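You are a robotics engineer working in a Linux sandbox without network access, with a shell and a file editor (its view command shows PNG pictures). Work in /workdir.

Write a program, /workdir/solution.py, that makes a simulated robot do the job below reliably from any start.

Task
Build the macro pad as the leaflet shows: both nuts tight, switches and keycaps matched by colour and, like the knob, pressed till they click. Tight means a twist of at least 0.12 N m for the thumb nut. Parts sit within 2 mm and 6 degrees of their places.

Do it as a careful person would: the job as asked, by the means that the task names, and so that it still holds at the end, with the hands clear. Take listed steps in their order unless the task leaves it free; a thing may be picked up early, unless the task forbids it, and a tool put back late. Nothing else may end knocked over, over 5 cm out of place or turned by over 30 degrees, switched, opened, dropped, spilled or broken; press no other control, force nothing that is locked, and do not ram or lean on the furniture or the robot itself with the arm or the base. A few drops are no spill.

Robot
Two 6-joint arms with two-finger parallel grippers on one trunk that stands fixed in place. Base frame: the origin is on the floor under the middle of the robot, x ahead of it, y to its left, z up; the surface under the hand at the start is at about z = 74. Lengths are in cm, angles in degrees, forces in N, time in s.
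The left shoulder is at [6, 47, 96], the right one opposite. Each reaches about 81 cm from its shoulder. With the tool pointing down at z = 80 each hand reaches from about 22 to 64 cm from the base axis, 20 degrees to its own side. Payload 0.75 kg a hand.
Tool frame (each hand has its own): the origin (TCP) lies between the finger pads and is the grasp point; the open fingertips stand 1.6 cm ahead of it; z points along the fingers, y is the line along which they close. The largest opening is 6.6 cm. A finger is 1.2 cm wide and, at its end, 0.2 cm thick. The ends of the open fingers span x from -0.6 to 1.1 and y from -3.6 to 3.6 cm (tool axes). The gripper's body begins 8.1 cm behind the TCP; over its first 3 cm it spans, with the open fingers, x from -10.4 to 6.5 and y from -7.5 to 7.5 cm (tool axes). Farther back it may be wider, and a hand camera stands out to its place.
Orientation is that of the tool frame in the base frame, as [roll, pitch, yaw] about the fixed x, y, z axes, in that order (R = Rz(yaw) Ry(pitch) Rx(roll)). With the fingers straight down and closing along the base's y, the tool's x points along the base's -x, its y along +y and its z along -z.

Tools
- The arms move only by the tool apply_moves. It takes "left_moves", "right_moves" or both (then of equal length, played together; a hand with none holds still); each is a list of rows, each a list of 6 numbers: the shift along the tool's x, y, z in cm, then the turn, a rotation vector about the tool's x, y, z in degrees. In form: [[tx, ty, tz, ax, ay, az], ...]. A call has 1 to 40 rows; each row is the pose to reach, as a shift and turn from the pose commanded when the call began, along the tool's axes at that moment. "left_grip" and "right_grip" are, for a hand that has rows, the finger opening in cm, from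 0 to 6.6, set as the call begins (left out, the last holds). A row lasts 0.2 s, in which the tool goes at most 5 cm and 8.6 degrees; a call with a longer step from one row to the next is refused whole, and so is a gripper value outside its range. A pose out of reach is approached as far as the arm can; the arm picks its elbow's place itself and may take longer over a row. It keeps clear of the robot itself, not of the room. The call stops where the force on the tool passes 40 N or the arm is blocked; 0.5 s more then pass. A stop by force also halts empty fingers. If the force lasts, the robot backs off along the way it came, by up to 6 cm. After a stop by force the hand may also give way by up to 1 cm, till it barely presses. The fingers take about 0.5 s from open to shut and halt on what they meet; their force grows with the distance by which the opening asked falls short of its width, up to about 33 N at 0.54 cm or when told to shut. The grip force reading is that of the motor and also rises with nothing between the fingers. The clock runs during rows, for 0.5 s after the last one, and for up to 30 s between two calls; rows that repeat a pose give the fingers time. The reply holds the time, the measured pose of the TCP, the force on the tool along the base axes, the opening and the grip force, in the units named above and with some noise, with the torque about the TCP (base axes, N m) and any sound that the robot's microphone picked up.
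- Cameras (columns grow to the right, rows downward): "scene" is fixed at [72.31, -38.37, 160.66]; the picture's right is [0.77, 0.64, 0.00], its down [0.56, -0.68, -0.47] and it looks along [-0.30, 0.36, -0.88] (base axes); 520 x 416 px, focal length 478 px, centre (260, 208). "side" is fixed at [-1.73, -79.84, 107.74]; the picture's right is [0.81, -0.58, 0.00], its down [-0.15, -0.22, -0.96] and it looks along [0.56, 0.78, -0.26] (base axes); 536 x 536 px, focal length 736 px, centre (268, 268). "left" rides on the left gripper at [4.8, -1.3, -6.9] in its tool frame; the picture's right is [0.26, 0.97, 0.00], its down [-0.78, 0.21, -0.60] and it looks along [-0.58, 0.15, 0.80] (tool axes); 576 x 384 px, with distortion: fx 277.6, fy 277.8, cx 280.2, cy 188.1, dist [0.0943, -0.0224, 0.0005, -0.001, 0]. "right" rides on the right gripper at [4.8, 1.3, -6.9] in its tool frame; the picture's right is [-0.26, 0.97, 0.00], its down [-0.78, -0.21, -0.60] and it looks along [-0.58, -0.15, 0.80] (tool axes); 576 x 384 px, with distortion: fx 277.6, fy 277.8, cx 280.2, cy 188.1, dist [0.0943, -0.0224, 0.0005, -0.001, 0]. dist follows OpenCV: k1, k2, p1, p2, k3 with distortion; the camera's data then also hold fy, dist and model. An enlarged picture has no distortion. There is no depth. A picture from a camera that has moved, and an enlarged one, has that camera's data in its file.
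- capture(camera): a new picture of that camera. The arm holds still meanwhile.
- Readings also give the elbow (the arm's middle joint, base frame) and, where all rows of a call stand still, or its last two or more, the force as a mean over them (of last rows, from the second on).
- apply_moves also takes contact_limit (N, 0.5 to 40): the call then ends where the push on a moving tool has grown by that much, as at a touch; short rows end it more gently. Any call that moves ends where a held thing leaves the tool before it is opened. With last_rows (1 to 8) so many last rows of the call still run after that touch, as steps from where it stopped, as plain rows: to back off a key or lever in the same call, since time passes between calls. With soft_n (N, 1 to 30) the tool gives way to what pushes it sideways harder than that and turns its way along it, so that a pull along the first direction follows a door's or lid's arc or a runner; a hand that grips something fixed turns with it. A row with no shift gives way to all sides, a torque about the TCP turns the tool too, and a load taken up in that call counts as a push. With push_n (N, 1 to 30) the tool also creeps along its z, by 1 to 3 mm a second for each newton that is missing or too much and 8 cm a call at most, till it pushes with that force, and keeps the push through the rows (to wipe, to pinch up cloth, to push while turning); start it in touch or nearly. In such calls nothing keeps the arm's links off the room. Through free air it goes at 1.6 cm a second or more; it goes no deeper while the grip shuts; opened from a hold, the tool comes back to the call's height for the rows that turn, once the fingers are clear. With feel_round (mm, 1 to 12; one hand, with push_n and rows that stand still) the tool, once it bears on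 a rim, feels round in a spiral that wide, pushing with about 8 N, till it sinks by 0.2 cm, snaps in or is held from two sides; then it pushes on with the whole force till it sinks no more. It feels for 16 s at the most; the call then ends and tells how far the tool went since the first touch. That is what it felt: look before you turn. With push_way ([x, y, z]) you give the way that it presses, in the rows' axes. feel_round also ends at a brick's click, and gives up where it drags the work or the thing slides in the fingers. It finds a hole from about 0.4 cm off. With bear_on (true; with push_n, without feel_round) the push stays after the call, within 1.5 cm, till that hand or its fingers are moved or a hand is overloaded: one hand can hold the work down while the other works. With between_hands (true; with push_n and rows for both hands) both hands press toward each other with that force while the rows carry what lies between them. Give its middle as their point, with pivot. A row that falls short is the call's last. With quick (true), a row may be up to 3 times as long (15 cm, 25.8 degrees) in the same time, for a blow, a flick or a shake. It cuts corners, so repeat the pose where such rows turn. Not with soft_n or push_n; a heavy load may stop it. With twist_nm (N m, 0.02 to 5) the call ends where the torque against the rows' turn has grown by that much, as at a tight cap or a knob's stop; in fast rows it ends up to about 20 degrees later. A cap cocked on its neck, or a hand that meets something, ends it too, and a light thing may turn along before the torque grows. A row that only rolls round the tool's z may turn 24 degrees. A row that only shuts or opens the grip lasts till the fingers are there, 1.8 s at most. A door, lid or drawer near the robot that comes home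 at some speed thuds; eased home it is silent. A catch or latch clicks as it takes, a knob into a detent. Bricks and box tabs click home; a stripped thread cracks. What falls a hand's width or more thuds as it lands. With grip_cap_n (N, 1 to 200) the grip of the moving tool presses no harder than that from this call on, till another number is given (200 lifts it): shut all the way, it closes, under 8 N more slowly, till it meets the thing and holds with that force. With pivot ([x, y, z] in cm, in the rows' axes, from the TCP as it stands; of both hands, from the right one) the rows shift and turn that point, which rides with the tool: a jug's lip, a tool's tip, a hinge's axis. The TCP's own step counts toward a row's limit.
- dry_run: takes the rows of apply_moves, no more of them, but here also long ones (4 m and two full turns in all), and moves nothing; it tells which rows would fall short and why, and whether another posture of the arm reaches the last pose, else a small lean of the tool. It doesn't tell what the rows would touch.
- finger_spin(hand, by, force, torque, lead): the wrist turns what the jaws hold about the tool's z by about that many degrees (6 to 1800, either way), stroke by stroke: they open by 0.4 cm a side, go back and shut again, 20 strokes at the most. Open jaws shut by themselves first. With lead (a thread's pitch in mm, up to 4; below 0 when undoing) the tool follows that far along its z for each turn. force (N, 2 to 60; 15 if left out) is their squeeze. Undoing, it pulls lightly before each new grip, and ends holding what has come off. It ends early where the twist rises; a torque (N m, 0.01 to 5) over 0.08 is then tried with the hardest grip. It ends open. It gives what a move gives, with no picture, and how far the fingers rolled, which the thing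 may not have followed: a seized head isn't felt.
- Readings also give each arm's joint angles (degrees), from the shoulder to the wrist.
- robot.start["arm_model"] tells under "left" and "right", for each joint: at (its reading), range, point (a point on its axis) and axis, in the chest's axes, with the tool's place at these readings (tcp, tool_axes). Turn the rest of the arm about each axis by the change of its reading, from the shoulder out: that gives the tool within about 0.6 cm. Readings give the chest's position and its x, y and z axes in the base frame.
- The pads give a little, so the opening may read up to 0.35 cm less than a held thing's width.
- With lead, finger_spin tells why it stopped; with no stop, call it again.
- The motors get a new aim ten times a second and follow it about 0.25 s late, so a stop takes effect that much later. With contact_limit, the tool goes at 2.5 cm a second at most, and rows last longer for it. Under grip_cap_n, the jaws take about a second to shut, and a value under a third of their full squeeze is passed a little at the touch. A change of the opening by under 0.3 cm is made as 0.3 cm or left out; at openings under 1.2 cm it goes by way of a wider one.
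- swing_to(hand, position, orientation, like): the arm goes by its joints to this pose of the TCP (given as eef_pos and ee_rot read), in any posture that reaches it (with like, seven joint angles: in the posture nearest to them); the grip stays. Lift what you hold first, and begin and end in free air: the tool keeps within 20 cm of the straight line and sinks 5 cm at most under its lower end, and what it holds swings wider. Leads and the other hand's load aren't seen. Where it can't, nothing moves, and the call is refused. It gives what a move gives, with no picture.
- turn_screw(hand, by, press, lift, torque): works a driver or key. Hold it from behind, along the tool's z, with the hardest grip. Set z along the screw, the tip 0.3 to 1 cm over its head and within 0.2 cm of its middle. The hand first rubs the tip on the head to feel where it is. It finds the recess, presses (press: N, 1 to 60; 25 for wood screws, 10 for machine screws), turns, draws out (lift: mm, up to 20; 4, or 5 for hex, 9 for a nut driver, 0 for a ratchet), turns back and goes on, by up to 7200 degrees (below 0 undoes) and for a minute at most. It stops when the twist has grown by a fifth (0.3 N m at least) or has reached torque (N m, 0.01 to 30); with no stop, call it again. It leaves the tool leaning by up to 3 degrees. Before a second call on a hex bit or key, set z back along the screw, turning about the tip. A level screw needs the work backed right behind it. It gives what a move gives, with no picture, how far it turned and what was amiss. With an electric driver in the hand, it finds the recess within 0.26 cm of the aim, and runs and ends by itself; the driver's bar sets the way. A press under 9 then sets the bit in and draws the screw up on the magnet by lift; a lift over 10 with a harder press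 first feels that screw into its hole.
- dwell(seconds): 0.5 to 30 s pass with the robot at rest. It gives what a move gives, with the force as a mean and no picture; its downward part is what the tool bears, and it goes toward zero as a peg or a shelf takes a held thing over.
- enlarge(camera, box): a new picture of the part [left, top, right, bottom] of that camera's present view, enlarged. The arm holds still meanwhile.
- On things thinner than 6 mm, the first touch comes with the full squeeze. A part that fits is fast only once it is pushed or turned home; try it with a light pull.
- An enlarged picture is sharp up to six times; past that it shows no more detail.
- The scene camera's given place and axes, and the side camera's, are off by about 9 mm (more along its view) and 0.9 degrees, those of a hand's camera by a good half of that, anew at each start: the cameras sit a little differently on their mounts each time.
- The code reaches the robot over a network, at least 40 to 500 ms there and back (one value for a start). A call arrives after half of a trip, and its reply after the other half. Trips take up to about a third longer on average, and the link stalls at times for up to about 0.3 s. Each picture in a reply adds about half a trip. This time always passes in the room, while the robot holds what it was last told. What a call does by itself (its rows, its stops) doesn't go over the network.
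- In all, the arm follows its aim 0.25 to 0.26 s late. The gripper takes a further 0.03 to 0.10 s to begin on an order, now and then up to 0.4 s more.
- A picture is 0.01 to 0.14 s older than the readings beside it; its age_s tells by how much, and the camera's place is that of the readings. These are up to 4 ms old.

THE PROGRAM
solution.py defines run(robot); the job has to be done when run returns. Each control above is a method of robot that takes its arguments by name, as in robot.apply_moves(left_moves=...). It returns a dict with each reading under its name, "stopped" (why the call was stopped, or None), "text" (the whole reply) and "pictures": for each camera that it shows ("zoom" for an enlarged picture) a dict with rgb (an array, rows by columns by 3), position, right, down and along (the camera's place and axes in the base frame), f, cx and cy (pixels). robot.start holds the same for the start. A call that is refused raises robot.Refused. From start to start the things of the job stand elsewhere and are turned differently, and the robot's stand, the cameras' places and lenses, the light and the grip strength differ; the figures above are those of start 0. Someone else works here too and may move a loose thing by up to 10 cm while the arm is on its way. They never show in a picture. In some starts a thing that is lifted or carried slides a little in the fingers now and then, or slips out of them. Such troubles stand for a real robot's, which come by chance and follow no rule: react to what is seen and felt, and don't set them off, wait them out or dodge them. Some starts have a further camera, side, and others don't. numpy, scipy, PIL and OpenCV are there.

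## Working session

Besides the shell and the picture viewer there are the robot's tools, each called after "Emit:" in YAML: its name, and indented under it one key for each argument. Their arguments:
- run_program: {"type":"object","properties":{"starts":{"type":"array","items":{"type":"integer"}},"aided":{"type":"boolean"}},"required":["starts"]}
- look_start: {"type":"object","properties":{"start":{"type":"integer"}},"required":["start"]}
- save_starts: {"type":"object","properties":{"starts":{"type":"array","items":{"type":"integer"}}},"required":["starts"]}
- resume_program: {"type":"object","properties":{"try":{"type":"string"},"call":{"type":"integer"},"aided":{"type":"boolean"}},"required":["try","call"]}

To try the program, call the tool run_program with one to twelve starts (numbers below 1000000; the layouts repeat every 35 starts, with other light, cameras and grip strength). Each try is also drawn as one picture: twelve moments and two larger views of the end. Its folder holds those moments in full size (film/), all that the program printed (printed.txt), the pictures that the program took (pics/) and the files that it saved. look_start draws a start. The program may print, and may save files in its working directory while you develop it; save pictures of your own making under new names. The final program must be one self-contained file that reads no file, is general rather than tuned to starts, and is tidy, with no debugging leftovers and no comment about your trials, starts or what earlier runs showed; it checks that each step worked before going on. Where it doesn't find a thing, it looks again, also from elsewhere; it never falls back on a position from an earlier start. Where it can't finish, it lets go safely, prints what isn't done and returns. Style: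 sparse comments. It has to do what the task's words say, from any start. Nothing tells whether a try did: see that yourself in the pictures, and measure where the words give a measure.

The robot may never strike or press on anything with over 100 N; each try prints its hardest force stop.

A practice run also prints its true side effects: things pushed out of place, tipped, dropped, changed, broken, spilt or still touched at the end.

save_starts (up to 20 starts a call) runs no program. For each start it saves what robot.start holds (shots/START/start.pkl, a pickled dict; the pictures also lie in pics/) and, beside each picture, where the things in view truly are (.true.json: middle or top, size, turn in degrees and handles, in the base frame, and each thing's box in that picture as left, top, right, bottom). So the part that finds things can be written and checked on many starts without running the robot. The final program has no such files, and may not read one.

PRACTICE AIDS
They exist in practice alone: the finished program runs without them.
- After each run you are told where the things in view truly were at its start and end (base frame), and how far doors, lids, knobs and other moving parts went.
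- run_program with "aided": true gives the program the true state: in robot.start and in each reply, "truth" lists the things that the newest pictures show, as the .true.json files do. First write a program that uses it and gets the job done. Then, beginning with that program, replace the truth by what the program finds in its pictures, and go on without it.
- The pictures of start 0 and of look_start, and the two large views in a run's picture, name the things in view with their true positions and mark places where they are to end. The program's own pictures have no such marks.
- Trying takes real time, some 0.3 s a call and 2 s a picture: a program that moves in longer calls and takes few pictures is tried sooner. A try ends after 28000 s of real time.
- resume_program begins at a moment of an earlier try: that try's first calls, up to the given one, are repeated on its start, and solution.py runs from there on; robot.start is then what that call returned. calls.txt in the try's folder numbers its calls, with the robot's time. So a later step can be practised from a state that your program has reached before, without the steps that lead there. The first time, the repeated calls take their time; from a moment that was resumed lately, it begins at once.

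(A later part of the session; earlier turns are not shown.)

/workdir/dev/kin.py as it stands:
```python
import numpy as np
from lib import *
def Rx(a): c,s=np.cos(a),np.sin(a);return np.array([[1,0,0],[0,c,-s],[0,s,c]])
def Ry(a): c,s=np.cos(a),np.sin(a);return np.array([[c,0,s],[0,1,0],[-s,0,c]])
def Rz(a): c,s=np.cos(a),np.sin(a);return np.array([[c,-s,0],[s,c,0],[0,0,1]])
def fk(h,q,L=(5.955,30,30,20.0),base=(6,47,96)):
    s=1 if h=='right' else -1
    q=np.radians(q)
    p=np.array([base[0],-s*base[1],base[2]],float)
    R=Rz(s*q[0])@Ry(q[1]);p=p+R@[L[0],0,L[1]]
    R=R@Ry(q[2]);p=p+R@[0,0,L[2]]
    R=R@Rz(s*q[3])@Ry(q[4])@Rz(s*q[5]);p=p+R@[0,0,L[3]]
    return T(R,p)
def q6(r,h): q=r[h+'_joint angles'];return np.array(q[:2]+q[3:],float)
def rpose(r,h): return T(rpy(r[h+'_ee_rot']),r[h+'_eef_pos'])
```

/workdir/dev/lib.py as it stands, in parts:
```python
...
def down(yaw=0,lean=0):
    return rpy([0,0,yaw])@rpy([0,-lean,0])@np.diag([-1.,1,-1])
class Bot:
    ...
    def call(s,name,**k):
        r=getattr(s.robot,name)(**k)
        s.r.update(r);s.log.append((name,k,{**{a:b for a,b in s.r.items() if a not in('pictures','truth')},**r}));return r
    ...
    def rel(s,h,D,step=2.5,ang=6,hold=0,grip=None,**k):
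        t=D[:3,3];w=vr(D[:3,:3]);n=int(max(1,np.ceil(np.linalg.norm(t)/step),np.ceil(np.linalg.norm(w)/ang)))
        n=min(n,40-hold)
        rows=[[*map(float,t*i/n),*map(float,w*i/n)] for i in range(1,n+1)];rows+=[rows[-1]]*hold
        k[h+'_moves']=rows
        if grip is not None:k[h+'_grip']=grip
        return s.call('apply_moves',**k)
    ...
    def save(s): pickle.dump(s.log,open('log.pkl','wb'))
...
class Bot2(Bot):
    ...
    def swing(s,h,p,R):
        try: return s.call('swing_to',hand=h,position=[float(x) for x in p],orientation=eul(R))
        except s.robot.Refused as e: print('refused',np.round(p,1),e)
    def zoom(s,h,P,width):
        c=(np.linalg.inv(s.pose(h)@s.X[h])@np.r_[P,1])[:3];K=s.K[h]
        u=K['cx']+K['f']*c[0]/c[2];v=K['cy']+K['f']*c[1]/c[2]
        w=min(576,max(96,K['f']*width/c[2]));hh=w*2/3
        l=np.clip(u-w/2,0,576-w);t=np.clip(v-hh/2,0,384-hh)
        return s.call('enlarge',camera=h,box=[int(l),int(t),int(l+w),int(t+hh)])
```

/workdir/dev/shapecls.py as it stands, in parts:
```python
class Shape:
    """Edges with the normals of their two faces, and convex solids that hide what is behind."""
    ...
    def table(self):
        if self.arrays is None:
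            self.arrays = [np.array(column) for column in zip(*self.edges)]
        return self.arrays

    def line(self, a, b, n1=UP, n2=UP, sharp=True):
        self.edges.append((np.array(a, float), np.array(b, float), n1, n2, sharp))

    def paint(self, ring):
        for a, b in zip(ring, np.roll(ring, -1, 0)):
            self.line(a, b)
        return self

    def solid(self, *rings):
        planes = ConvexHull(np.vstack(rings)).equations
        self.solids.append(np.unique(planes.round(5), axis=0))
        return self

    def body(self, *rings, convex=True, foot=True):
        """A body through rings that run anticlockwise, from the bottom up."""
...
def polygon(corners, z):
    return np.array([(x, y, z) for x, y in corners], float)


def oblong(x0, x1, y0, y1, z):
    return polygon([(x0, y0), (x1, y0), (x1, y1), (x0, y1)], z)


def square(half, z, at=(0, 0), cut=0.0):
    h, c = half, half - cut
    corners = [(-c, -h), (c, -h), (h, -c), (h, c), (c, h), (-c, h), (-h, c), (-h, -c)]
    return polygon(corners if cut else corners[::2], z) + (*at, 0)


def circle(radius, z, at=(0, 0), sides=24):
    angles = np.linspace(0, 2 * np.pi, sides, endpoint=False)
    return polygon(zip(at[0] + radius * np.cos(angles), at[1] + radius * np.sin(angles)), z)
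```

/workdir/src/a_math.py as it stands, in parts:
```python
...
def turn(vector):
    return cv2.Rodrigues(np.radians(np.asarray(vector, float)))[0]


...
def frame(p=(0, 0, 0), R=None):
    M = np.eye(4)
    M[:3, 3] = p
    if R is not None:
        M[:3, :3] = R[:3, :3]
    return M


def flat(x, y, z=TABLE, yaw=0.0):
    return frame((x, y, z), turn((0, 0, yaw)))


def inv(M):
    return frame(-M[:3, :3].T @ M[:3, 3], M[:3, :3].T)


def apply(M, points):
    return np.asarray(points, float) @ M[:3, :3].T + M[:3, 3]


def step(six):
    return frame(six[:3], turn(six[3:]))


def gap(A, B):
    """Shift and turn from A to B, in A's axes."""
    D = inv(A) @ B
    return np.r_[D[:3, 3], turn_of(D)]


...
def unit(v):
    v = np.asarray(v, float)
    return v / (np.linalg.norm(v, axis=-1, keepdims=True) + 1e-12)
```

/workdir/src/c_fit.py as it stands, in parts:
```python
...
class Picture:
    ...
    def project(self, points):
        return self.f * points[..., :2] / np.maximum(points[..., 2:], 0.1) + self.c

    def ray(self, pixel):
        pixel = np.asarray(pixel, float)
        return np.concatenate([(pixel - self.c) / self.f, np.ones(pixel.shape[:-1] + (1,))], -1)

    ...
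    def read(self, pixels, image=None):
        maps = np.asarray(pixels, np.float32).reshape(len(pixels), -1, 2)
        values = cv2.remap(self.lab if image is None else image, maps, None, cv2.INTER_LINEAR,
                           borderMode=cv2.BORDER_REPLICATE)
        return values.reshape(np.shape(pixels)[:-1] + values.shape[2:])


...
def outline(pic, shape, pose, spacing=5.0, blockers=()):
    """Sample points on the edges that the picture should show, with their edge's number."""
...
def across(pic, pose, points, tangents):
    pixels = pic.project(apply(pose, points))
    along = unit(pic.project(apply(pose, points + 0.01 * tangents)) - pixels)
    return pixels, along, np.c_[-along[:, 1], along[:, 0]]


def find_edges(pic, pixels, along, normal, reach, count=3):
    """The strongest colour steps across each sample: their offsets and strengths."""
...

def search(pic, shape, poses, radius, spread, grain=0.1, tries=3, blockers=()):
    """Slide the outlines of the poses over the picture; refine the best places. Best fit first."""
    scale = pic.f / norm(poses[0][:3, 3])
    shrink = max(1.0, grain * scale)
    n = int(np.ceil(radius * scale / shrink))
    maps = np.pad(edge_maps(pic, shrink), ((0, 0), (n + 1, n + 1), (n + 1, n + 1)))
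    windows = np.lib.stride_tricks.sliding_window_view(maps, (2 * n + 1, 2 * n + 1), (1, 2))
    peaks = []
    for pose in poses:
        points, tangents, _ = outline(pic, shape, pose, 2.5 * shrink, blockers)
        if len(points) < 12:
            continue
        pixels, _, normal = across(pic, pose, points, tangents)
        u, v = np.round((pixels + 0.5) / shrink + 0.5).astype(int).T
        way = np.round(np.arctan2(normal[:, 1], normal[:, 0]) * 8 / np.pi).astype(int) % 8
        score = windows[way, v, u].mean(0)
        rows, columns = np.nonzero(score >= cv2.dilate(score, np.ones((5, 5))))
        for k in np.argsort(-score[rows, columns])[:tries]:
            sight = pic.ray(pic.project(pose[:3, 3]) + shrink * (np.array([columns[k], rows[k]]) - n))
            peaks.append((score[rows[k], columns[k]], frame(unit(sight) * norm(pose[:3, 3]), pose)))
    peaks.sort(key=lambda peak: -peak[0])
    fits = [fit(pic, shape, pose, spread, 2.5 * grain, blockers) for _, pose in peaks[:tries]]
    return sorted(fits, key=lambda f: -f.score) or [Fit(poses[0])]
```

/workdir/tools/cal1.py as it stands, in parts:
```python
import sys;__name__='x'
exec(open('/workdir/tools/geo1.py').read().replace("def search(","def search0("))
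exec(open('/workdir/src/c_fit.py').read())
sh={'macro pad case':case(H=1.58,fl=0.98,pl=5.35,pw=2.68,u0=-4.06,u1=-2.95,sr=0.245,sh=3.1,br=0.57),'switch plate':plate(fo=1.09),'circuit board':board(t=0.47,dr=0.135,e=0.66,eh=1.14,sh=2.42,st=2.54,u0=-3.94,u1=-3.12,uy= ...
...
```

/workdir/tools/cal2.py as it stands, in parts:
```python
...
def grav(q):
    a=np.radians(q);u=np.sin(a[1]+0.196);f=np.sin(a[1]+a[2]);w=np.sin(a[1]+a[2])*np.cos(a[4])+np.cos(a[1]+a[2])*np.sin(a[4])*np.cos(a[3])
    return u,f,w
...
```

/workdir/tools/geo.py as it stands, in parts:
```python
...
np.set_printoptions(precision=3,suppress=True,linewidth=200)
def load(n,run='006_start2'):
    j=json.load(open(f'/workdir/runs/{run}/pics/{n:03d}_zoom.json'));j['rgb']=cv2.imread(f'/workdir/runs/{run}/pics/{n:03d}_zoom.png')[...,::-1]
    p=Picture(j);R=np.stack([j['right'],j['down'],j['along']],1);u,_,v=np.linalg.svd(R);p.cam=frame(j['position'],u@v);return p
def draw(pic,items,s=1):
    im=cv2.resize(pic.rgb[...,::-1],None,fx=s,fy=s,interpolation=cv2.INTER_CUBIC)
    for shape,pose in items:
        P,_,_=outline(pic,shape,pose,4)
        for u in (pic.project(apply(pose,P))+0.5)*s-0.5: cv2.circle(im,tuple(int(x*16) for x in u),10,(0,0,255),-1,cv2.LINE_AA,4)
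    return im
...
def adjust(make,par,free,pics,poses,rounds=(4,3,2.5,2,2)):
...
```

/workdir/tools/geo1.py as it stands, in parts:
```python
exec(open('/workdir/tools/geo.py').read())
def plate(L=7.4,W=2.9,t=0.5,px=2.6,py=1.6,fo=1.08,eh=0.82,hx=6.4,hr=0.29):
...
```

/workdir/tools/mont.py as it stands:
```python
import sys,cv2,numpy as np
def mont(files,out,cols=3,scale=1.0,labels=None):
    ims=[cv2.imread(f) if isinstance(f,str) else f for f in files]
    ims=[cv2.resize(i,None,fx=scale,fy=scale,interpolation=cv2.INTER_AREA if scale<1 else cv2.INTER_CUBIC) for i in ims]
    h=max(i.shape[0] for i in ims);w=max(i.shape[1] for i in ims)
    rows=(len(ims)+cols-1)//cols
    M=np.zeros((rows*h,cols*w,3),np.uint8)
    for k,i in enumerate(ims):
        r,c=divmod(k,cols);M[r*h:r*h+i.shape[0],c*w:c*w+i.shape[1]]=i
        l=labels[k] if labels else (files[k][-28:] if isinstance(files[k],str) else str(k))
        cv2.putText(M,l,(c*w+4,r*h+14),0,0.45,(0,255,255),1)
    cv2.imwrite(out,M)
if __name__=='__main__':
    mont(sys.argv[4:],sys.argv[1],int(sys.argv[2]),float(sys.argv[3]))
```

View /workdir/view/m1.png

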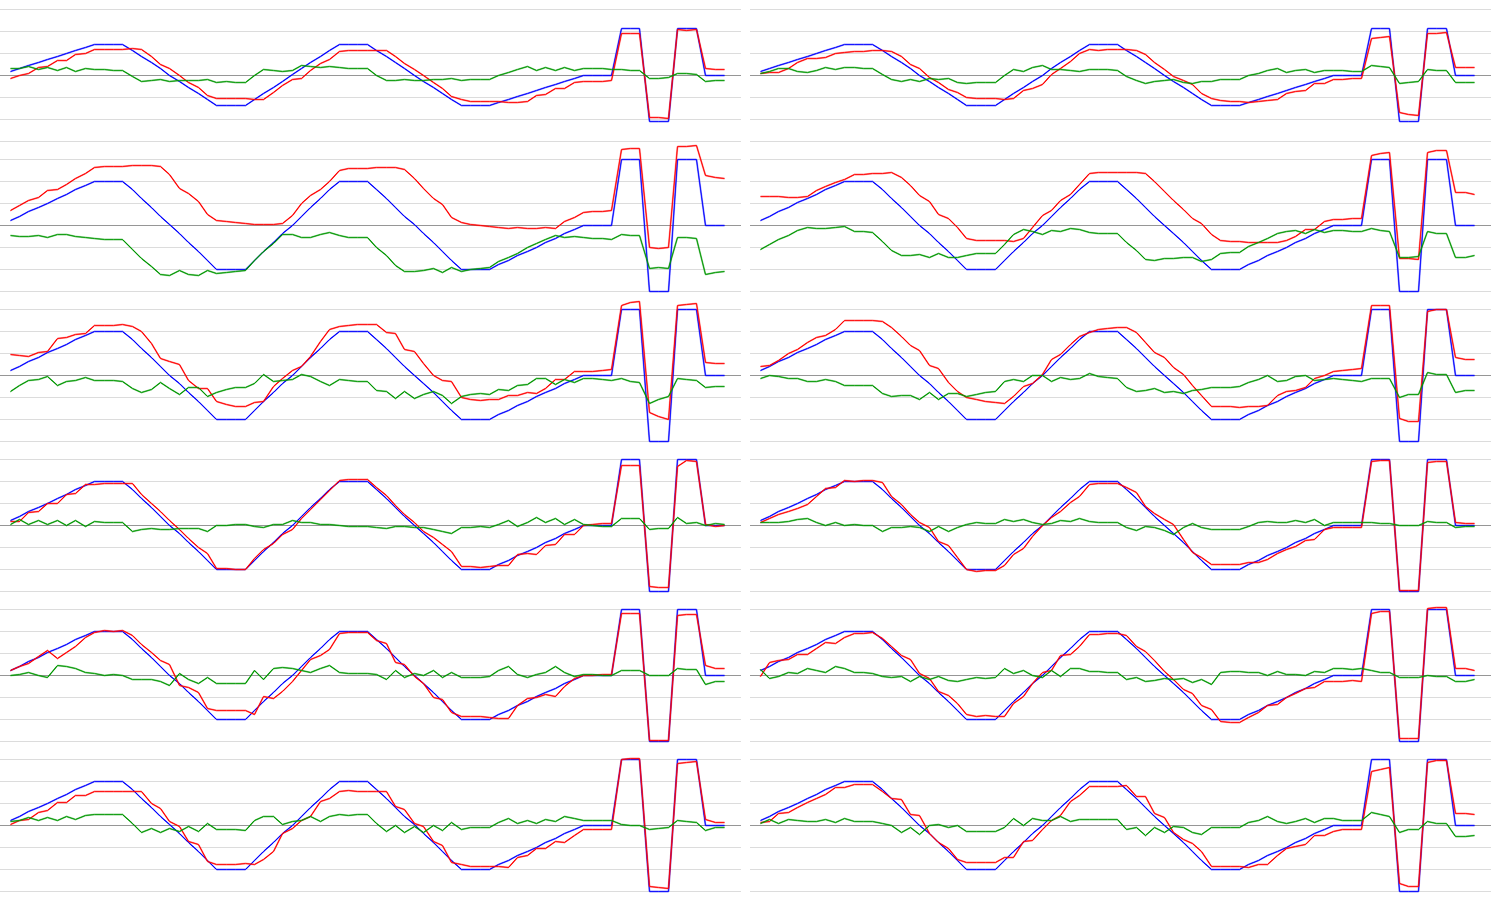

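```bash
cd /workdir
cat > solution.py <<'E'
import sys; sys.path.insert(0,'/workdir/dev')
from kin import *
def run(robot):
    b=Bot2(robot)
    b.swing('right',[25,-40,102],down(0))
    b.swing('left',[26,6,86],down(0))
    for w in (6.6,4,1.8,0):
        b.rel('left',np.eye(4),hold=4,grip=w);print(b.r['left_width'])
        b.call('enlarge',camera='left',box=[130,60,430,260] if w>3 else [200,90,380,210])
    b.rel('left',np.eye(4),hold=4,grip=1.8)
    for yaw in (0,90):
        b.swing('left',[28,3,84],down(yaw))
        R=down(70,45)
        b.swing('right',np.array([28,3,84])-R@[-1,0,12],R)
        b.zoom('right',[28,3,85.5],13)
        b.call('capture',camera='right')
        b.swing('right',[25,-30,100],down(0))
    b.swing('left',[25,40,102],down(0))
    h='right';off=np.array([-0.3,0.0,0.6])
    def views(P,locs):
        for yaw,lean in locs:
            R=down(yaw,lean)
            if b.swing(h,np.array(P)+off-R@np.array([1,0,5.5]),R): b.call('dwell',seconds=0.5);b.zoom(h,P,6)
    views([43.2,-15.8,74.8],[(0,0),(45,0),(0,40),(43,45),(88,30)])
    views([46.1,-24.3,74.6],[(10,0),(55,0),(10,40),(55,45)])
    for p in ([45,-22,96],):
        b.swing(h,p,down(0)); b.call('enlarge',camera=h,box=[0,0,576,384])
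    b.save()
E
```

```text
(no output)
```

Emit:
run_program:
  starts: [15]

```text
start 15: the program ran to its end; ended at 65 s after 51 calls; force stops 0; side effects: none; picture: runs/010_start15/film.png
truly, at the start (base frame, cm): macro pad case middle [50.0, 5.6, 75.6], turned -82.0 degrees; circuit board middle [39.5, 2.9, 75.3], turned 72.0 degrees; switch plate middle [49.7, 31.1, 75.5], turned -105.0 degrees; thumb nut middle [41.2, 21.6, 74.5], turned 165.0 degrees; thumb nut middle [33.3, 5.8, 74.5], turned -77.0 degrees; pad switch middle [29.9, 1.4, 74.8], turned 120.0 degrees; pad switch middle [33.7, -5.7, 74.8], turned -96.0 degrees; pad switch middle [38.4, -5.5, 74.8], turned -82.0 degrees; pad switch middle [33.0, -23.7, 74.8], turned 47.0 degrees; pad switch middle [44.1, -10.6, 74.8], turned -164.0 degrees; pad switch middle [59.2, -4.0, 74.8], turned -50.0 degrees; pad switch middle [43.2, -15.8, 74.8], turned -92.0 degrees; pad keycap middle [49.4, -9.0, 74.6], turned -111.0 degrees; pad keycap middle [45.3, -6.8, 74.6], turned -142.0 degrees; pad keycap middle [55.2, -6.0, 74.6], turned -69.0 degrees; pad keycap middle [46.1, -24.3, 74.6], turned -80.0 degrees
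truly, at the end (base frame, cm): macro pad case middle [50.0, 5.6, 75.6], turned -82.0 degrees; circuit board middle [39.5, 2.9, 75.3], turned 72.0 degrees; switch plate middle [49.7, 31.1, 75.5], turned -105.0 degrees; thumb nut middle [41.2, 21.6, 74.5], turned 165.0 degrees; thumb nut middle [33.3, 5.8, 74.5], turned -77.0 degrees; pad switch middle [29.9, 1.4, 74.8], turned 120.0 degrees; pad switch middle [33.7, -5.7, 74.8], turned -96.0 degrees; pad switch middle [38.4, -5.5, 74.8], turned -82.0 degrees; pad switch middle [33.0, -23.7, 74.8], turned 47.0 degrees; pad switch middle [44.1, -10.6, 74.8], turned -164.0 degrees; pad switch middle [59.2, -4.0, 74.8], turned -50.0 degrees; pad switch middle [43.2, -15.8, 74.8], turned -92.0 degrees; pad keycap middle [49.4, -9.0, 74.6], turned -111.0 degrees; pad keycap middle [45.3, -6.8, 74.6], turned -142.0 degrees; pad keycap middle [55.2, -6.0, 74.6], turned -69.0 degrees; pad keycap middle [47.8, -17.4, 74.6], turned -85.0 degrees
6.6
4.0
1.79
0.0
```

```bash
cd /workdir; d=$(ls -d runs/*_start15 | tail -1); echo $d; f=($(ls $d/pics/*.png | tail -n +5)); echo ${f[@]##*/}; python3 tools/mont.py view/m1.png 3 1 ${f[0]} ${f[2]} ${f[3]} ${f[4]} ${f[6]} ${f[7]} ${f[10]} ${f[11]} ${f[15]}
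```

```text
runs/010_start15
004_zoom.png 007_zoom.png 009_zoom.png 011_zoom.png 016_zoom.png 017_right.png 022_zoom.png 023_right.png 030_zoom.png 033_zoom.png 037_zoom.png 040_zoom.png 044_zoom.png 048_zoom.png 051_zoom.png 055_zoom.png 059_zoom.png 061_zoom.png
```

View /workdir/view/m1.png

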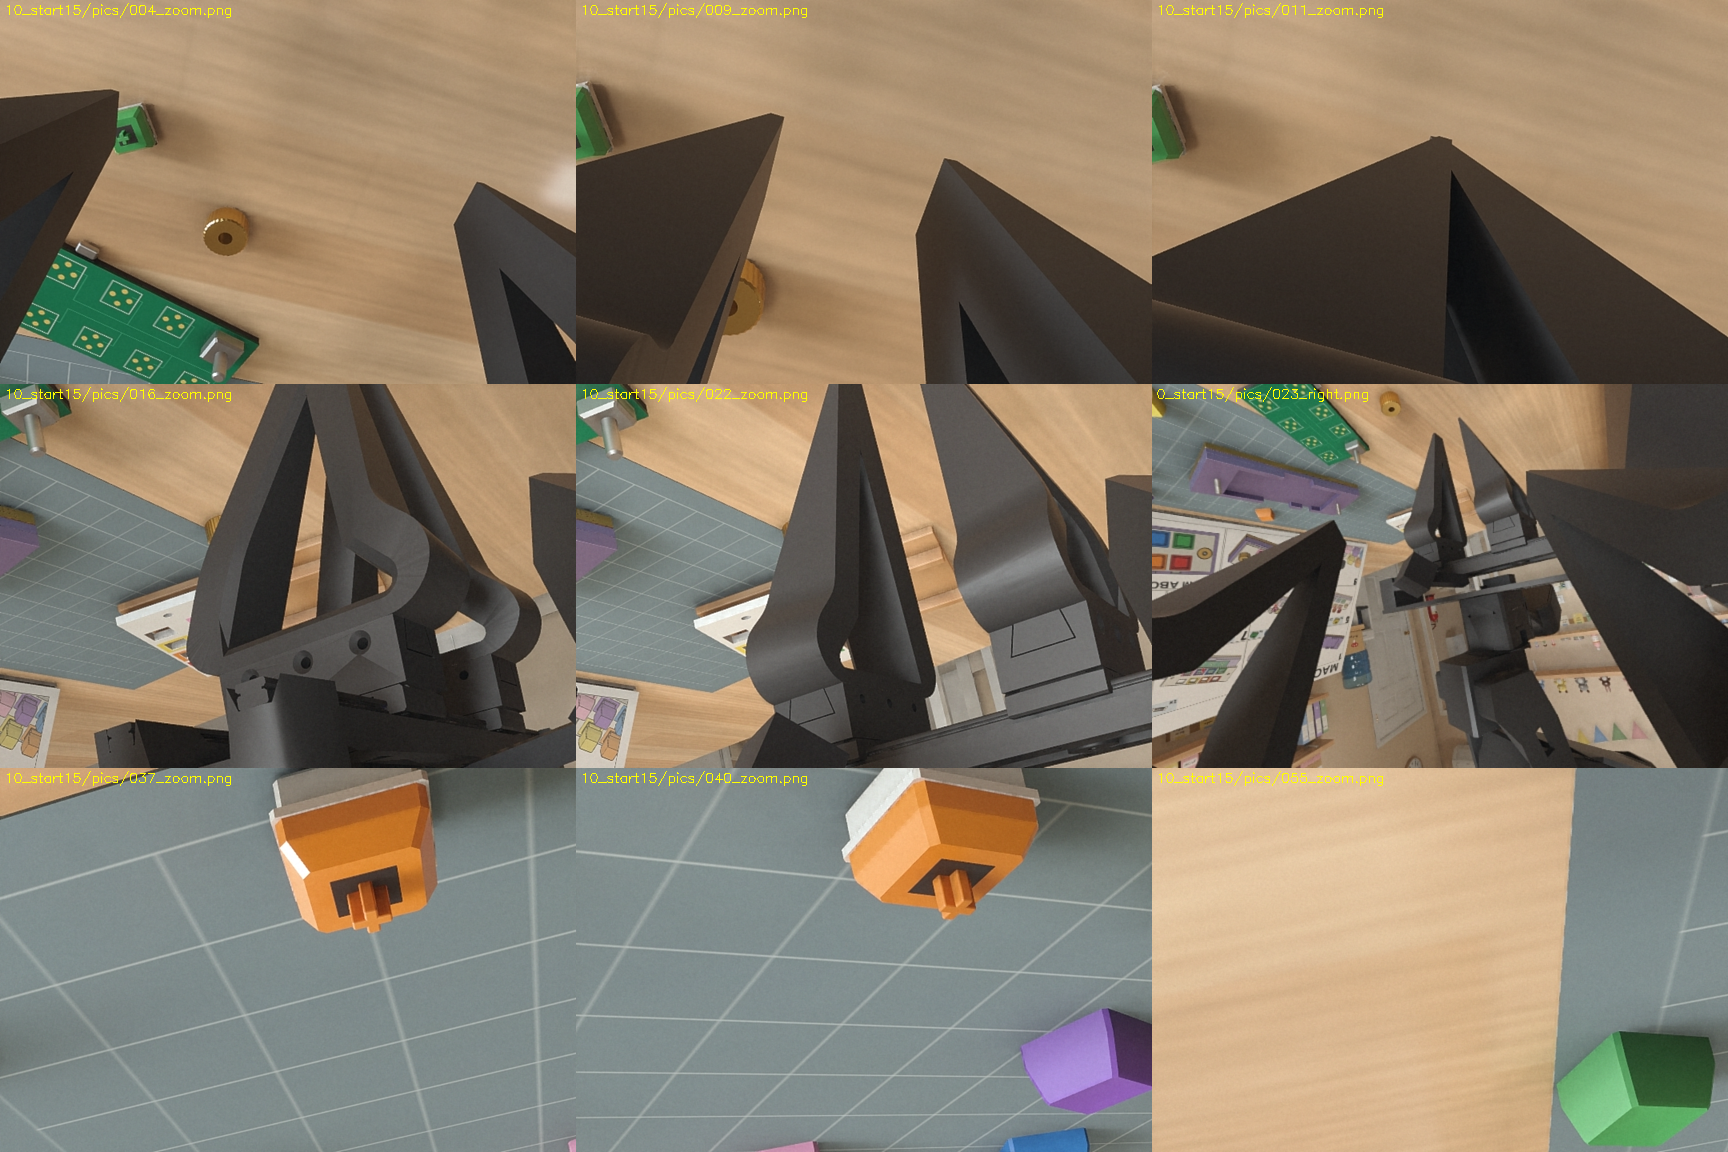

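```bash
cd /workdir; cat > tools/geo2.py <<'E'
import sys,glob
exec(open('/workdir/tools/geo.py').read().replace("def search(","def search0("))
exec(open('/workdir/src/c_fit.py').read())
X0={'left':frame((4.8,-1.3,-6.9),turn((-31.15,-24.0,72.5))),'right':frame((4.8,1.3,-6.9),turn((-25.66,-33.42,100.83)))}
X=X0['left']@step([-0.06,0.17,-0.25,0.49,-0.11,-0.05])
pics=[load(n,'010_start15') for n in(4,7,9)];W=[6.6,4.0,1.79]
def tri(obs):
    A=[];b=[]
    for k,s,uv in obs:
        d=unit(X[:3,:3]@pics[k].ray(uv));o=X[:3,3]-[0,s*W[k]/2,0];M=np.eye(3)-np.outer(d,d);A.append(M);b.append(M@o)
    return np.linalg.lstsq(np.vstack(A),np.concatenate(b),rcond=None)[0]
print(tri([(0,1,(477,183)),(2,1,(369,159))]),tri([(0,1,(454,224)),(2,1,(340,235))]),tri([(0,-1,(119,92)),(2,-1,(207,117))]))
def fingers(w,xa=-0.6,xb=0.6,ya=-0.1,yb=0.05,xc=-1.6,xd=1.6,yc=0.0,yd=1.2,zt=1.6):
    s=Shape()
    for g in(1,-1):
        y=lambda a,b:sorted((g*(w/2+a),g*(w/2+b)))
        s.body(oblong(xc,xd,*y(yc,yd),-1.5),oblong(xa,xb,*y(ya,yb),zt))
    s.edges=[(*e[:4],False) for e in s.edges if max(e[0][2],e[1][2])>0]
    return s
par=dict(xa=-0.6,xb=0.6,ya=-0.1,yb=0.05,xc=-1.5,xd=1.5,yc=0.0,yd=1.0,zt=1.6);free=list(par);pose=inv(X)
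for reach in (40,30,20,12,6,3,2):
    obs=[]
    for p,w in zip(pics,W):
        sh=fingers(w,**par);a,b=sh.table()[:2];P,Tg,E=outline(p,sh,pose,3);px,al,n=across(p,pose,P,Tg);off,st=find_edges(p,px,al,n,reach,1);ok=st[:,0]>10
        t=((P-a[E])*(b-a)[E]).sum(1)/((b-a)[E]**2).sum(1);obs.append((E[ok],t[ok],n[ok],((px*n).sum(1)+off[:,0])[ok]))
    def res(x):
        r=[]
        for p,w,(E,t,n,tg) in zip(pics,W,obs):
            a,b=fingers(w,**dict(zip(free,x))).table()[:2];r.append((p.project(apply(inv(X)@step(x[-6:]),a[E]+(b-a)[E]*t[:,None]))*n).sum(1)-tg)
        return np.r_[np.concatenate(r),x[-6:]*[100,3,100,1,1,1],(x[:-6]-[par[k] for k in free])*3]
    s=least_squares(res,np.r_[[par[k] for k in free],np.zeros(6)],loss='cauchy',f_scale=reach/3);par=dict(zip(free,s.x));pose=inv(X)@step(s.x[-6:])
print({k:round(float(v),3) for k,v in par.items()},s.x[-6:],np.median(np.abs(s.fun)))
mont([draw(p,[(fingers(w,**par),pose)]) for p,w in zip(pics,W)],'/workdir/view/m1.png',3)
E
python3 tools/geo2.py
```

```text
[0.843 0.027 1.639] [-0.144  0.02   1.654] [0.859 0.01  1.702]
{'xa': -0.091, 'xb': 0.902, 'ya': -0.004, 'yb': 0.173, 'xc': -1.298, 'xd': 1.439, 'yc': 0.308, 'yd': 1.587, 'zt': 1.654} [-0.     0.017 -0.     0.087 -1.494  0.374] 0.0943736327524789
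```

View /workdir/view/m1.png

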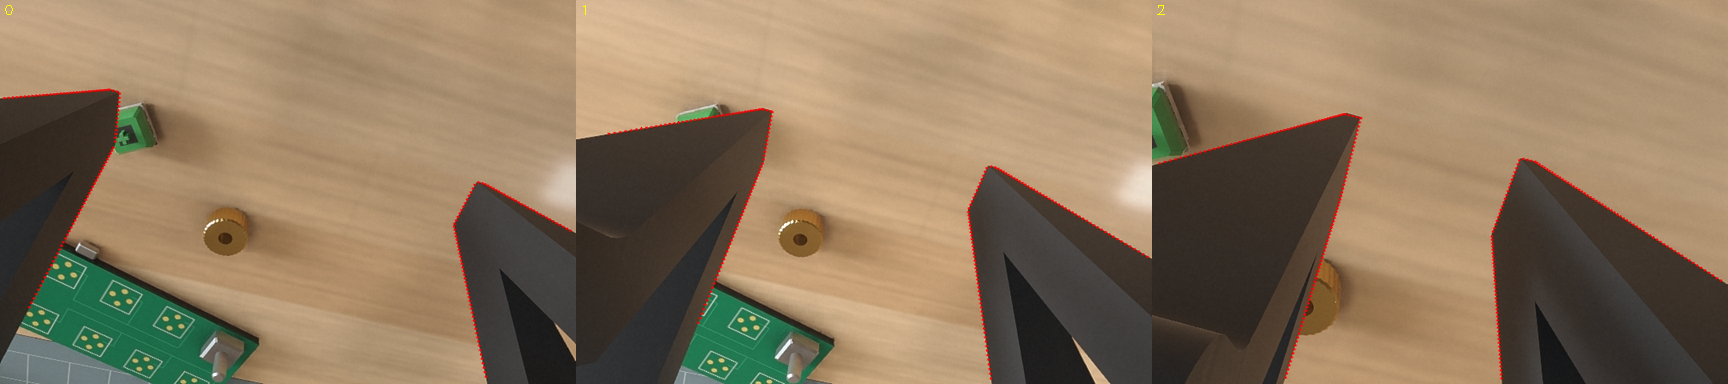

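```bash
cd /workdir; sed -i 's/\[100,3,100,1,1,1\]/[100,3,100,1,100,1]/' tools/geo2.py; sed -i 's/inv(X)@step(x\[-6:\])/inv(X)@step(x[-6:])/' tools/geo2.py; python3 tools/geo2.py; cat > tools/geo3.py <<'E'
import sys,glob,inspect
exec(open('/workdir/tools/geo.py').read().replace("def search(","def search0("))
exec(open('/workdir/src/c_fit.py').read())
defs=lambda f:{k:v.default for k,v in inspect.signature(f).parameters.items()}
def switch(b0=0.66,b1=0.7,z1=0.5,fl=0.78,z2=0.6,h0=0.74,z3=0.8,h1=0.55,z4=1.15,c=0.08,dk=0.33,a=0.2,t=0.06,z5=1.5):
    s=Shape().body(square(b0,0),square(b1,z1)).body(square(fl,z1),square(fl,z2)).body(square(h0,z2,cut=c),square(h0,z3,cut=c),square(h1,z4,cut=c)).paint(square(dk,z4+0.005))
    cr=[(a,-t),(a,t),(t,t),(t,a),(-t,a),(-t,t),(-a,t),(-a,-t),(-t,-t),(-t,-a),(t,-a),(t,-t)]
    s.body(polygon(cr,z4),polygon(cr,z5),convex=False,foot=False).solid(oblong(-a,a,-t,t,z4),oblong(-a,a,-t,t,z5)).solid(oblong(-t,t,-a,a,z4),oblong(-t,t,-a,a,z5))
    return s
def cap(h0=0.9,h1=0.86,z1=0.35,h2=0.66,z2=1.2,c=0.06,c2=0.05):
    return Shape().body(square(h0,0,cut=c),square(h1,z1,cut=c),square(h2,z2,cut=c2))
def nut(r=0.9,z1=0.93,r2=0.85,z2=1.0,hr=0.27):
    return Shape().body(circle(r,0),circle(r,z1),circle(r2,z2)).paint(circle(hr,z2,sides=12))
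out=[]
def go(make,items,fixed,rounds):
    pics=[];poses=[];sh=make()
    for run,n,uv,yaw in items:
        p=load(n,run);p.k=1.5
        d=p.cam[:3,:3]@p.ray(uv);P=p.cam[:3,3]+d*(74.7-p.cam[2,3])/d[2];base=inv(p.cam)@flat(P[0],P[1],74,yaw)
        cands=[frame(base[:3,3]*k,base)@flat(0,0,0,a) for k in(0.88,0.94,1,1.06,1.12) for a in ((-5,0,5) if yaw is not None and make!=nut else (0,))]
        f=search(p,sh,cands,0.5,(1,1,1,3,3,5),0.04,6)[0];pics.append(p);poses.append(f.pose);print(n,round(f.score,2),end='; ')
    d=defs(make);par,poses=adjust(make,d,[k for k in d if k not in fixed],pics,poses,rounds)
    sh=make(**par)
    for p,q in zip(pics,poses):
        im=draw(p,[(sh,q)]);c=p.project(apply(q,[0,0,0.7])).astype(int);im=cv2.copyMakeBorder(im,200,200,200,200,0);out.append(im[c[1]+50:c[1]+350,c[0]+50:c[0]+350])
A,B='006_start2','010_start15'
go(switch,[(A,49,(142,200),-52),(A,54,(205,105),-52),(B,37,(355,75),-92),(B,40,(365,65),-92),(B,30,(330,100),-92),(B,33,(330,100),-92)][:int(sys.argv[1])],['fl'],(6,5,4,3,2,2))
go(cap,[(A,60,(735-576,190),-78),(A,64,(210,120),-78),(A,67,(165,180),-78),(B,55,(485,320),-95)][:3],['h0'],(6,5,4,3,2,2))
go(nut,[(A,43,(272,205),0),(A,46,(243,190),0)],['r'],(5,4,3,2))
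mont(out,'/workdir/view/m1.png',5)
E
python3 tools/geo3.py 4
```

```text
[0.843 0.027 1.639] [-0.144  0.02   1.654] [0.859 0.01  1.702]
{'xa': -0.132, 'xb': 0.862, 'ya': -0.004, 'yb': 0.175, 'xc': -1.244, 'xd': 1.485, 'yc': 0.304, 'yd': 1.604, 'zt': 1.665} [ 0.     0.017 -0.     0.067 -0.     0.367] 0.09560719549108398
49 0.59; 54 0.63; 37 0.68; 40 0.59; med res 0.29782840240292785 {'b0': (0.697, 0.001), 'b1': (0.688, 0.002), 'z1': (0.392, 0.003), 'z2': (0.512, 0.003), 'h0': (0.757, 0.001), 'z3': (0.775, 0.003), 'h1': (0.59, 0.001), 'z4': (1.075, 0.003), 'c': (0.085, 0.001), 'dk': (0.341, 0.001), 'a': (0.2, 0.001), 't': (0.065, 0.001), 'z5': (1.427, 0.003)}
60 0.62; 64 0.68; 67 0.55; med res 0.1753305694847569 {'h1': (0.901, 0.001), 'z1': (0.432, 0.005), 'h2': (0.707, 0.001), 'z2': (1.113, 0.003), 'c': (0.077, 0.001), 'c2': (0.072, 0.001)}
43 0.7; 46 0.75; med res 0.3859108664171913 {'z1': (0.879, 0.002), 'r2': (0.844, 0.001), 'z2': (0.955, 0.002), 'hr': (0.289, 0.001)}
```

View /workdir/view/m1.png

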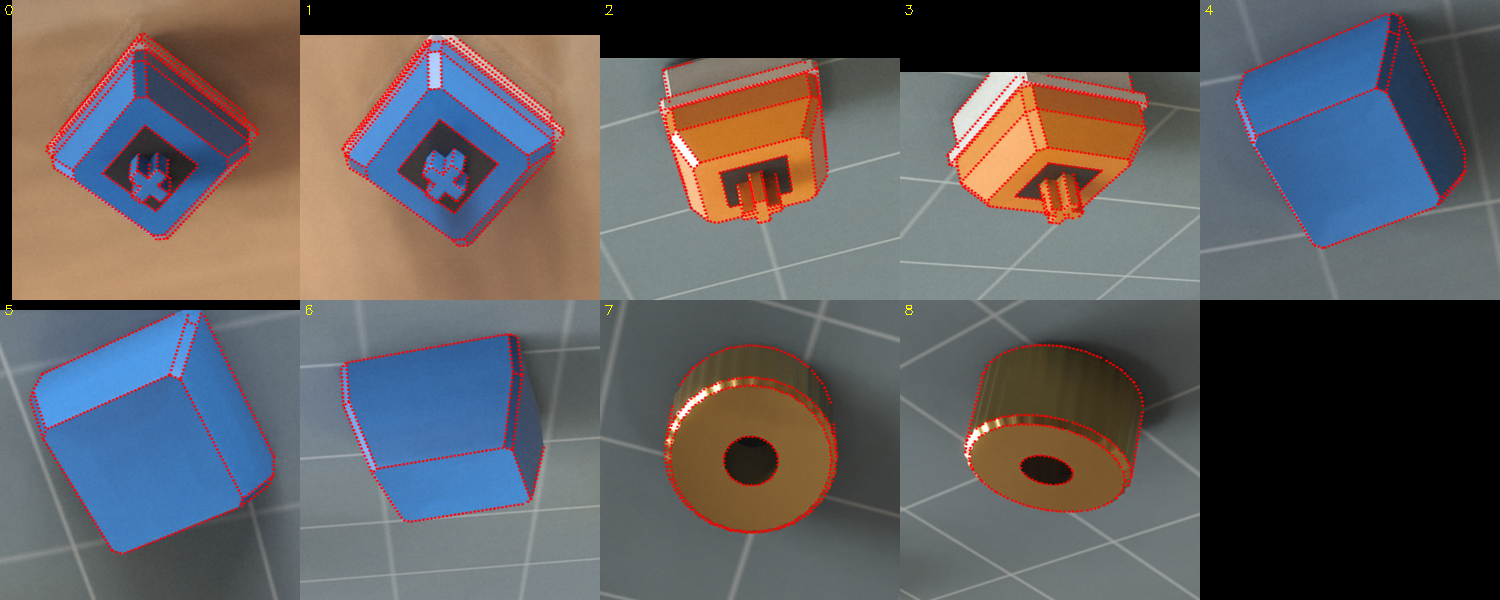

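```bash
cd /workdir
{ echo '# ---------------------------------------------------------------- shapes of the parts'; echo; cat dev/shapecls.py; cat <<'E'


SEATS = {'red': (-3.9, 1.6), 'orange': (-1.3, 1.6), 'yellow': (1.3, 1.6), 'green': (-3.9, -1.6),
         'blue': (-1.3, -1.6), 'purple': (1.3, -1.6), 'pink': (3.9, -1.6)}
ENCODER, STUDS = (3.9, 1.6), ((-6.4, 0.0), (6.4, 0.0))
FLOOR, RIM, DECK, STUD_TOP = 1.0, 1.6, 2.1, 3.3
PAD_X, TIP_Z = 0.36, 1.665


def case_shape():
    long, wide, x, y, notch, usb = 7.8, 3.3, 5.35, 2.68, 1.5, (-4.06, -2.95)
    shape = Shape().body(oblong(-long, long, -wide, wide, 0.02), oblong(-long, long, -wide, wide, 0.6))
    shape.solid(oblong(-long, long, -wide, wide, 0), oblong(-long, long, -wide, wide, FLOOR))
    for wall in ([(-long, -wide), (-notch, -wide), (-notch, -y), (-x, -y), (-x, y), (usb[0], y), (usb[0], wide), (-long, wide)],
                 [(usb[1], y), (-notch, y), (-notch, wide), (usb[1], wide)],
                 [(long, wide), (notch, wide), (notch, y), (x, y), (x, -y), (notch, -y), (notch, -wide), (long, -wide)]):
        shape.body(polygon(wall, FLOOR), polygon(wall, RIM), convex=False)
    for block in ((-long, -x, -wide, wide), (x, long, -wide, wide), (-long, -notch, -wide, -y), (notch, long, -wide, -y),
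                  (notch, long, y, wide), (usb[1], -notch, y, wide), (-long, usb[0], y, wide)):
        shape.solid(oblong(*block, 0), oblong(*block, RIM))
    for x0, x1, side in ((-notch, notch, wide), (-notch, notch, -wide), (*usb, wide)):
        shape.line((x0, side, FLOOR), (x1, side, FLOOR))
    for at in STUDS:
        shape.body(circle(0.245, RIM, at, 12), circle(0.245, 3.15, at, 12), circle(0.16, STUD_TOP, at, 12))
    return shape


def encoder_shape():
    shape = Shape().body(square(0.66, 0.5, ENCODER), square(0.66, 1.17, ENCODER))
    return shape.body(circle(0.3, 1.17, ENCODER, 16), circle(0.3, 2.45, ENCODER, 16), circle(0.22, 2.57, ENCODER, 16))


def board_shape():
    shape = encoder_shape().body(oblong(-5.3, 5.3, -2.6, 2.6, 0.03), oblong(-5.3, 5.3, -2.6, 2.6, 0.5))
    for x, y in SEATS.values():
        for dx, dy in ((0.4, 0), (0, 0.4), (-0.4, 0), (0, -0.4)):
            shape.paint(circle(0.135, 0.5, (x + dx, y + dy), 8))
    return shape.body(oblong(-3.94, -3.12, 2.6, 3.06, 0.06), oblong(-3.94, -3.12, 2.6, 3.06, 0.28))


def plate_shape():
    shape = Shape().body(oblong(-7.4, 7.4, -2.9, 2.9, 0.015), oblong(-7.4, 7.4, -2.9, 2.9, 0.5))
    for at in SEATS.values():
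        shape.paint(square(1.09, 0.5, at))
    for at in STUDS:
        shape.paint(circle(0.288, 0.5, at, 12))
    return shape.paint(square(0.82, 0.5, ENCODER))


def switch_shape():
    shape = Shape().body(square(0.695, 0.08), square(0.695, 0.47)).body(square(0.78, 0.47), square(0.78, 0.59))
    shape.body(square(0.757, 0.59, cut=0.085), square(0.757, 0.85, cut=0.085), square(0.59, 1.15, cut=0.085))
    a, t = 0.2, 0.065
    cross = [(a, -t), (a, t), (t, t), (t, a), (-t, a), (-t, t), (-a, t), (-a, -t), (-t, -t), (-t, -a), (t, -a), (t, -t)]
    shape.body(polygon(cross, 1.15), polygon(cross, 1.5), convex=False, foot=False)
    shape.solid(oblong(-a, a, -t, t, 1.15), oblong(-a, a, -t, t, 1.5)).solid(oblong(-t, t, -a, a, 1.15), oblong(-t, t, -a, a, 1.5))
    return shape.paint(square(0.341, 1.155))


def cap_shape():
    return Shape().body(square(0.9, 0.04, cut=0.077), square(0.9, 0.47, cut=0.077), square(0.707, 1.15, cut=0.072))


def nut_shape():
    shape = Shape().body(circle(0.89, 0.05), circle(0.89, 0.925), circle(0.844, 1.0))
    return shape.paint(circle(0.289, 1.0, sides=12))


def knob_shape():
    return Shape().body(circle(0.9, 0.05), circle(0.9, 1.4), circle(0.8, 1.5))


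def finger_shape(opening):
    shape = Shape()
    for side in (1, -1):
        root, tip = (sorted(side * (opening / 2 + np.array(y))) for y in ((0.551, 2.781), (-0.004, 0.175)))
        shape.body(oblong(-2.158, 1.997, *root, -4.1), oblong(-0.132, 0.862, *tip, TIP_Z))
    shape.edges = [(*edge[:4], False) for edge in shape.edges if max(edge[0][2], edge[1][2]) > 0]
    return shape


SHAPES = {'case': case_shape(), 'board': board_shape(), 'plate': plate_shape(), 'switch': switch_shape(),
          'cap': cap_shape(), 'nut': nut_shape(), 'knob': knob_shape()}


E
} > src/b_shapes.py
cat > tools/cal4.py <<'E'
import pickle,sys
for f in ('a_math','b_shapes','c_fit'): exec(open(f'/workdir/src/{f}.py').read())
D=pickle.load(open('/workdir/dev/cal1.pkl','rb'));N={'macro pad case':'case','switch plate':'plate','circuit board':'board'}
for st in (5,15,32):
    log=pickle.load(open(f'/workdir/runs/007_start{st}/log.pkl','rb'))
    for (k,r),o in zip([(k,r) for n,k,r in log if n=='enlarge'],D[st]):
        p=Picture(r['pictures']['zoom']);sh=SHAPES[N[o['what']]];b=inv(o['cam'])@o['P']
        f=search(p,sh,[frame(b[:3,3]+unit(b[:3,3])*d,b)@flat(0,0,0,a) for a in(-4,0,4) for d in(-2,-1,0,1,2)],3.5,(1,1,1,4,4,4),tries=5)[0]
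        f=fit(p,sh,f.pose,(1,1,1,4,4,4),0.2);f=fit(p,sh,f.pose,(1,1,1,4,4,4),0.08)
        o.update(pose=f.pose,info=f.info,score=f.score,count=f.count)
    print(st,[(o['h'][0]+o['what'][0],round(o['score'],2)) for o in D[st] if o['score']<0.62])
pickle.dump(D,open('/workdir/dev/cal1.pkl','wb'))
E
python3 tools/cal4.py; cat > tools/cal5.py <<'E'
import sys;sys.path.insert(0,'/workdir/dev')
__name__='x'
exec(open('/workdir/tools/cal2.py').read())
for st,obs in D.items():
  for h in('left','right'):
    O=[o for o in obs if o['h']==h];prev=None
    for o in O:
        o['qc']=least_squares(lambda x:gap(o['cmd'],fk(h,x)),o['qe']).x
        o['sg']=np.zeros(6) if prev is None else np.tanh((o['qc']-prev)/2);prev=o['qc']
def m4(h,o,x):
    u,f,w=grav(o['qe']);d=x[:6].copy();d[1]+=x[12]*(u+0.6*f+0.15*w);d[2]+=x[13]*(f+0.3*w);d[4]+=x[14]*w
    return fk(h,o['qe']+d+x[15:21]*o['sg'])@X0[h]@step(x[6:12])
run(m4,21,np.r_[[3]*6,[.7]*3,[.5]*3,1,1,1,[.3]*6],'+flex+backlash')
E
python3 tools/cal5.py | sed 's/  */ /g'
```

```text
5 [('rm', 0.36), ('rm', 0.54), ('rm', 0.37)]
15 [('rm', 0.57)]
32 []
+flex+backlash
 5 l 26 rms [0.04 0.04 0.07 0.23 0.11 0.06] x [-1.33 1.66 -1.37 2.05 2.48 2.61 0.25 -0.08 0.39 0.01 0.28 0.1 -0.47 0.33 -0.39 -0.03 0.04 0.03 -0.01 -0.01 -0.02]
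 5 r 23 rms [0.04 0.03 0.03 0.13 0.24 0.05] x [-1.1 -2.38 1.02 4.11 -1.31 1.61 -0.39 -0.09 -0.93 0.14 0.15 0.19 0.62 0.5 0.22 0. -0. 0.01 -0.05 -0. -0.02]
 15 l 26 rms [0.02 0.02 0.07 0.17 0.09 0.04] x [-1.13 -0.35 0.28 3.11 -0.14 -0.78 -0.05 0.18 -0.24 0.5 -0.13 -0.06 -0. 0.12 -0.06 0.02 0.02 -0.01 -0.01 0.02 0. ]
 15 r 24 rms [0.02 0.02 0.06 0.24 0.13 0.05] x [-0.71 -0.39 -0.62 2.1 0.09 0.33 0.15 0.67 -0.12 -0.46 -0.48 -0.29 0.12 0.81 0.06 0.01 0.02 0.01 -0. 0. 0.01]
 32 l 26 rms [0.04 0.03 0.1 0.14 0.29 0.04] x [-1.26 1.67 -1.95 2.23 3.17 -1.2 -0.11 0.53 -0.57 -0.41 -0.34 -0.18 -0.39 0.41 -0.17 -0.1 -0. -0.02 0.01 -0. -0. ]
 32 r 25 rms [0.03 0.03 0.02 0.14 0.09 0.06] x [ 1.04 -0.06 0. -2.32 -1.11 0.6 0.09 -0.18 -0.8 0.07 -0.06 -0.03 0.11 0.16 0.24 0.01 -0. 0.01 -0.01 0.02 -0. ]
```

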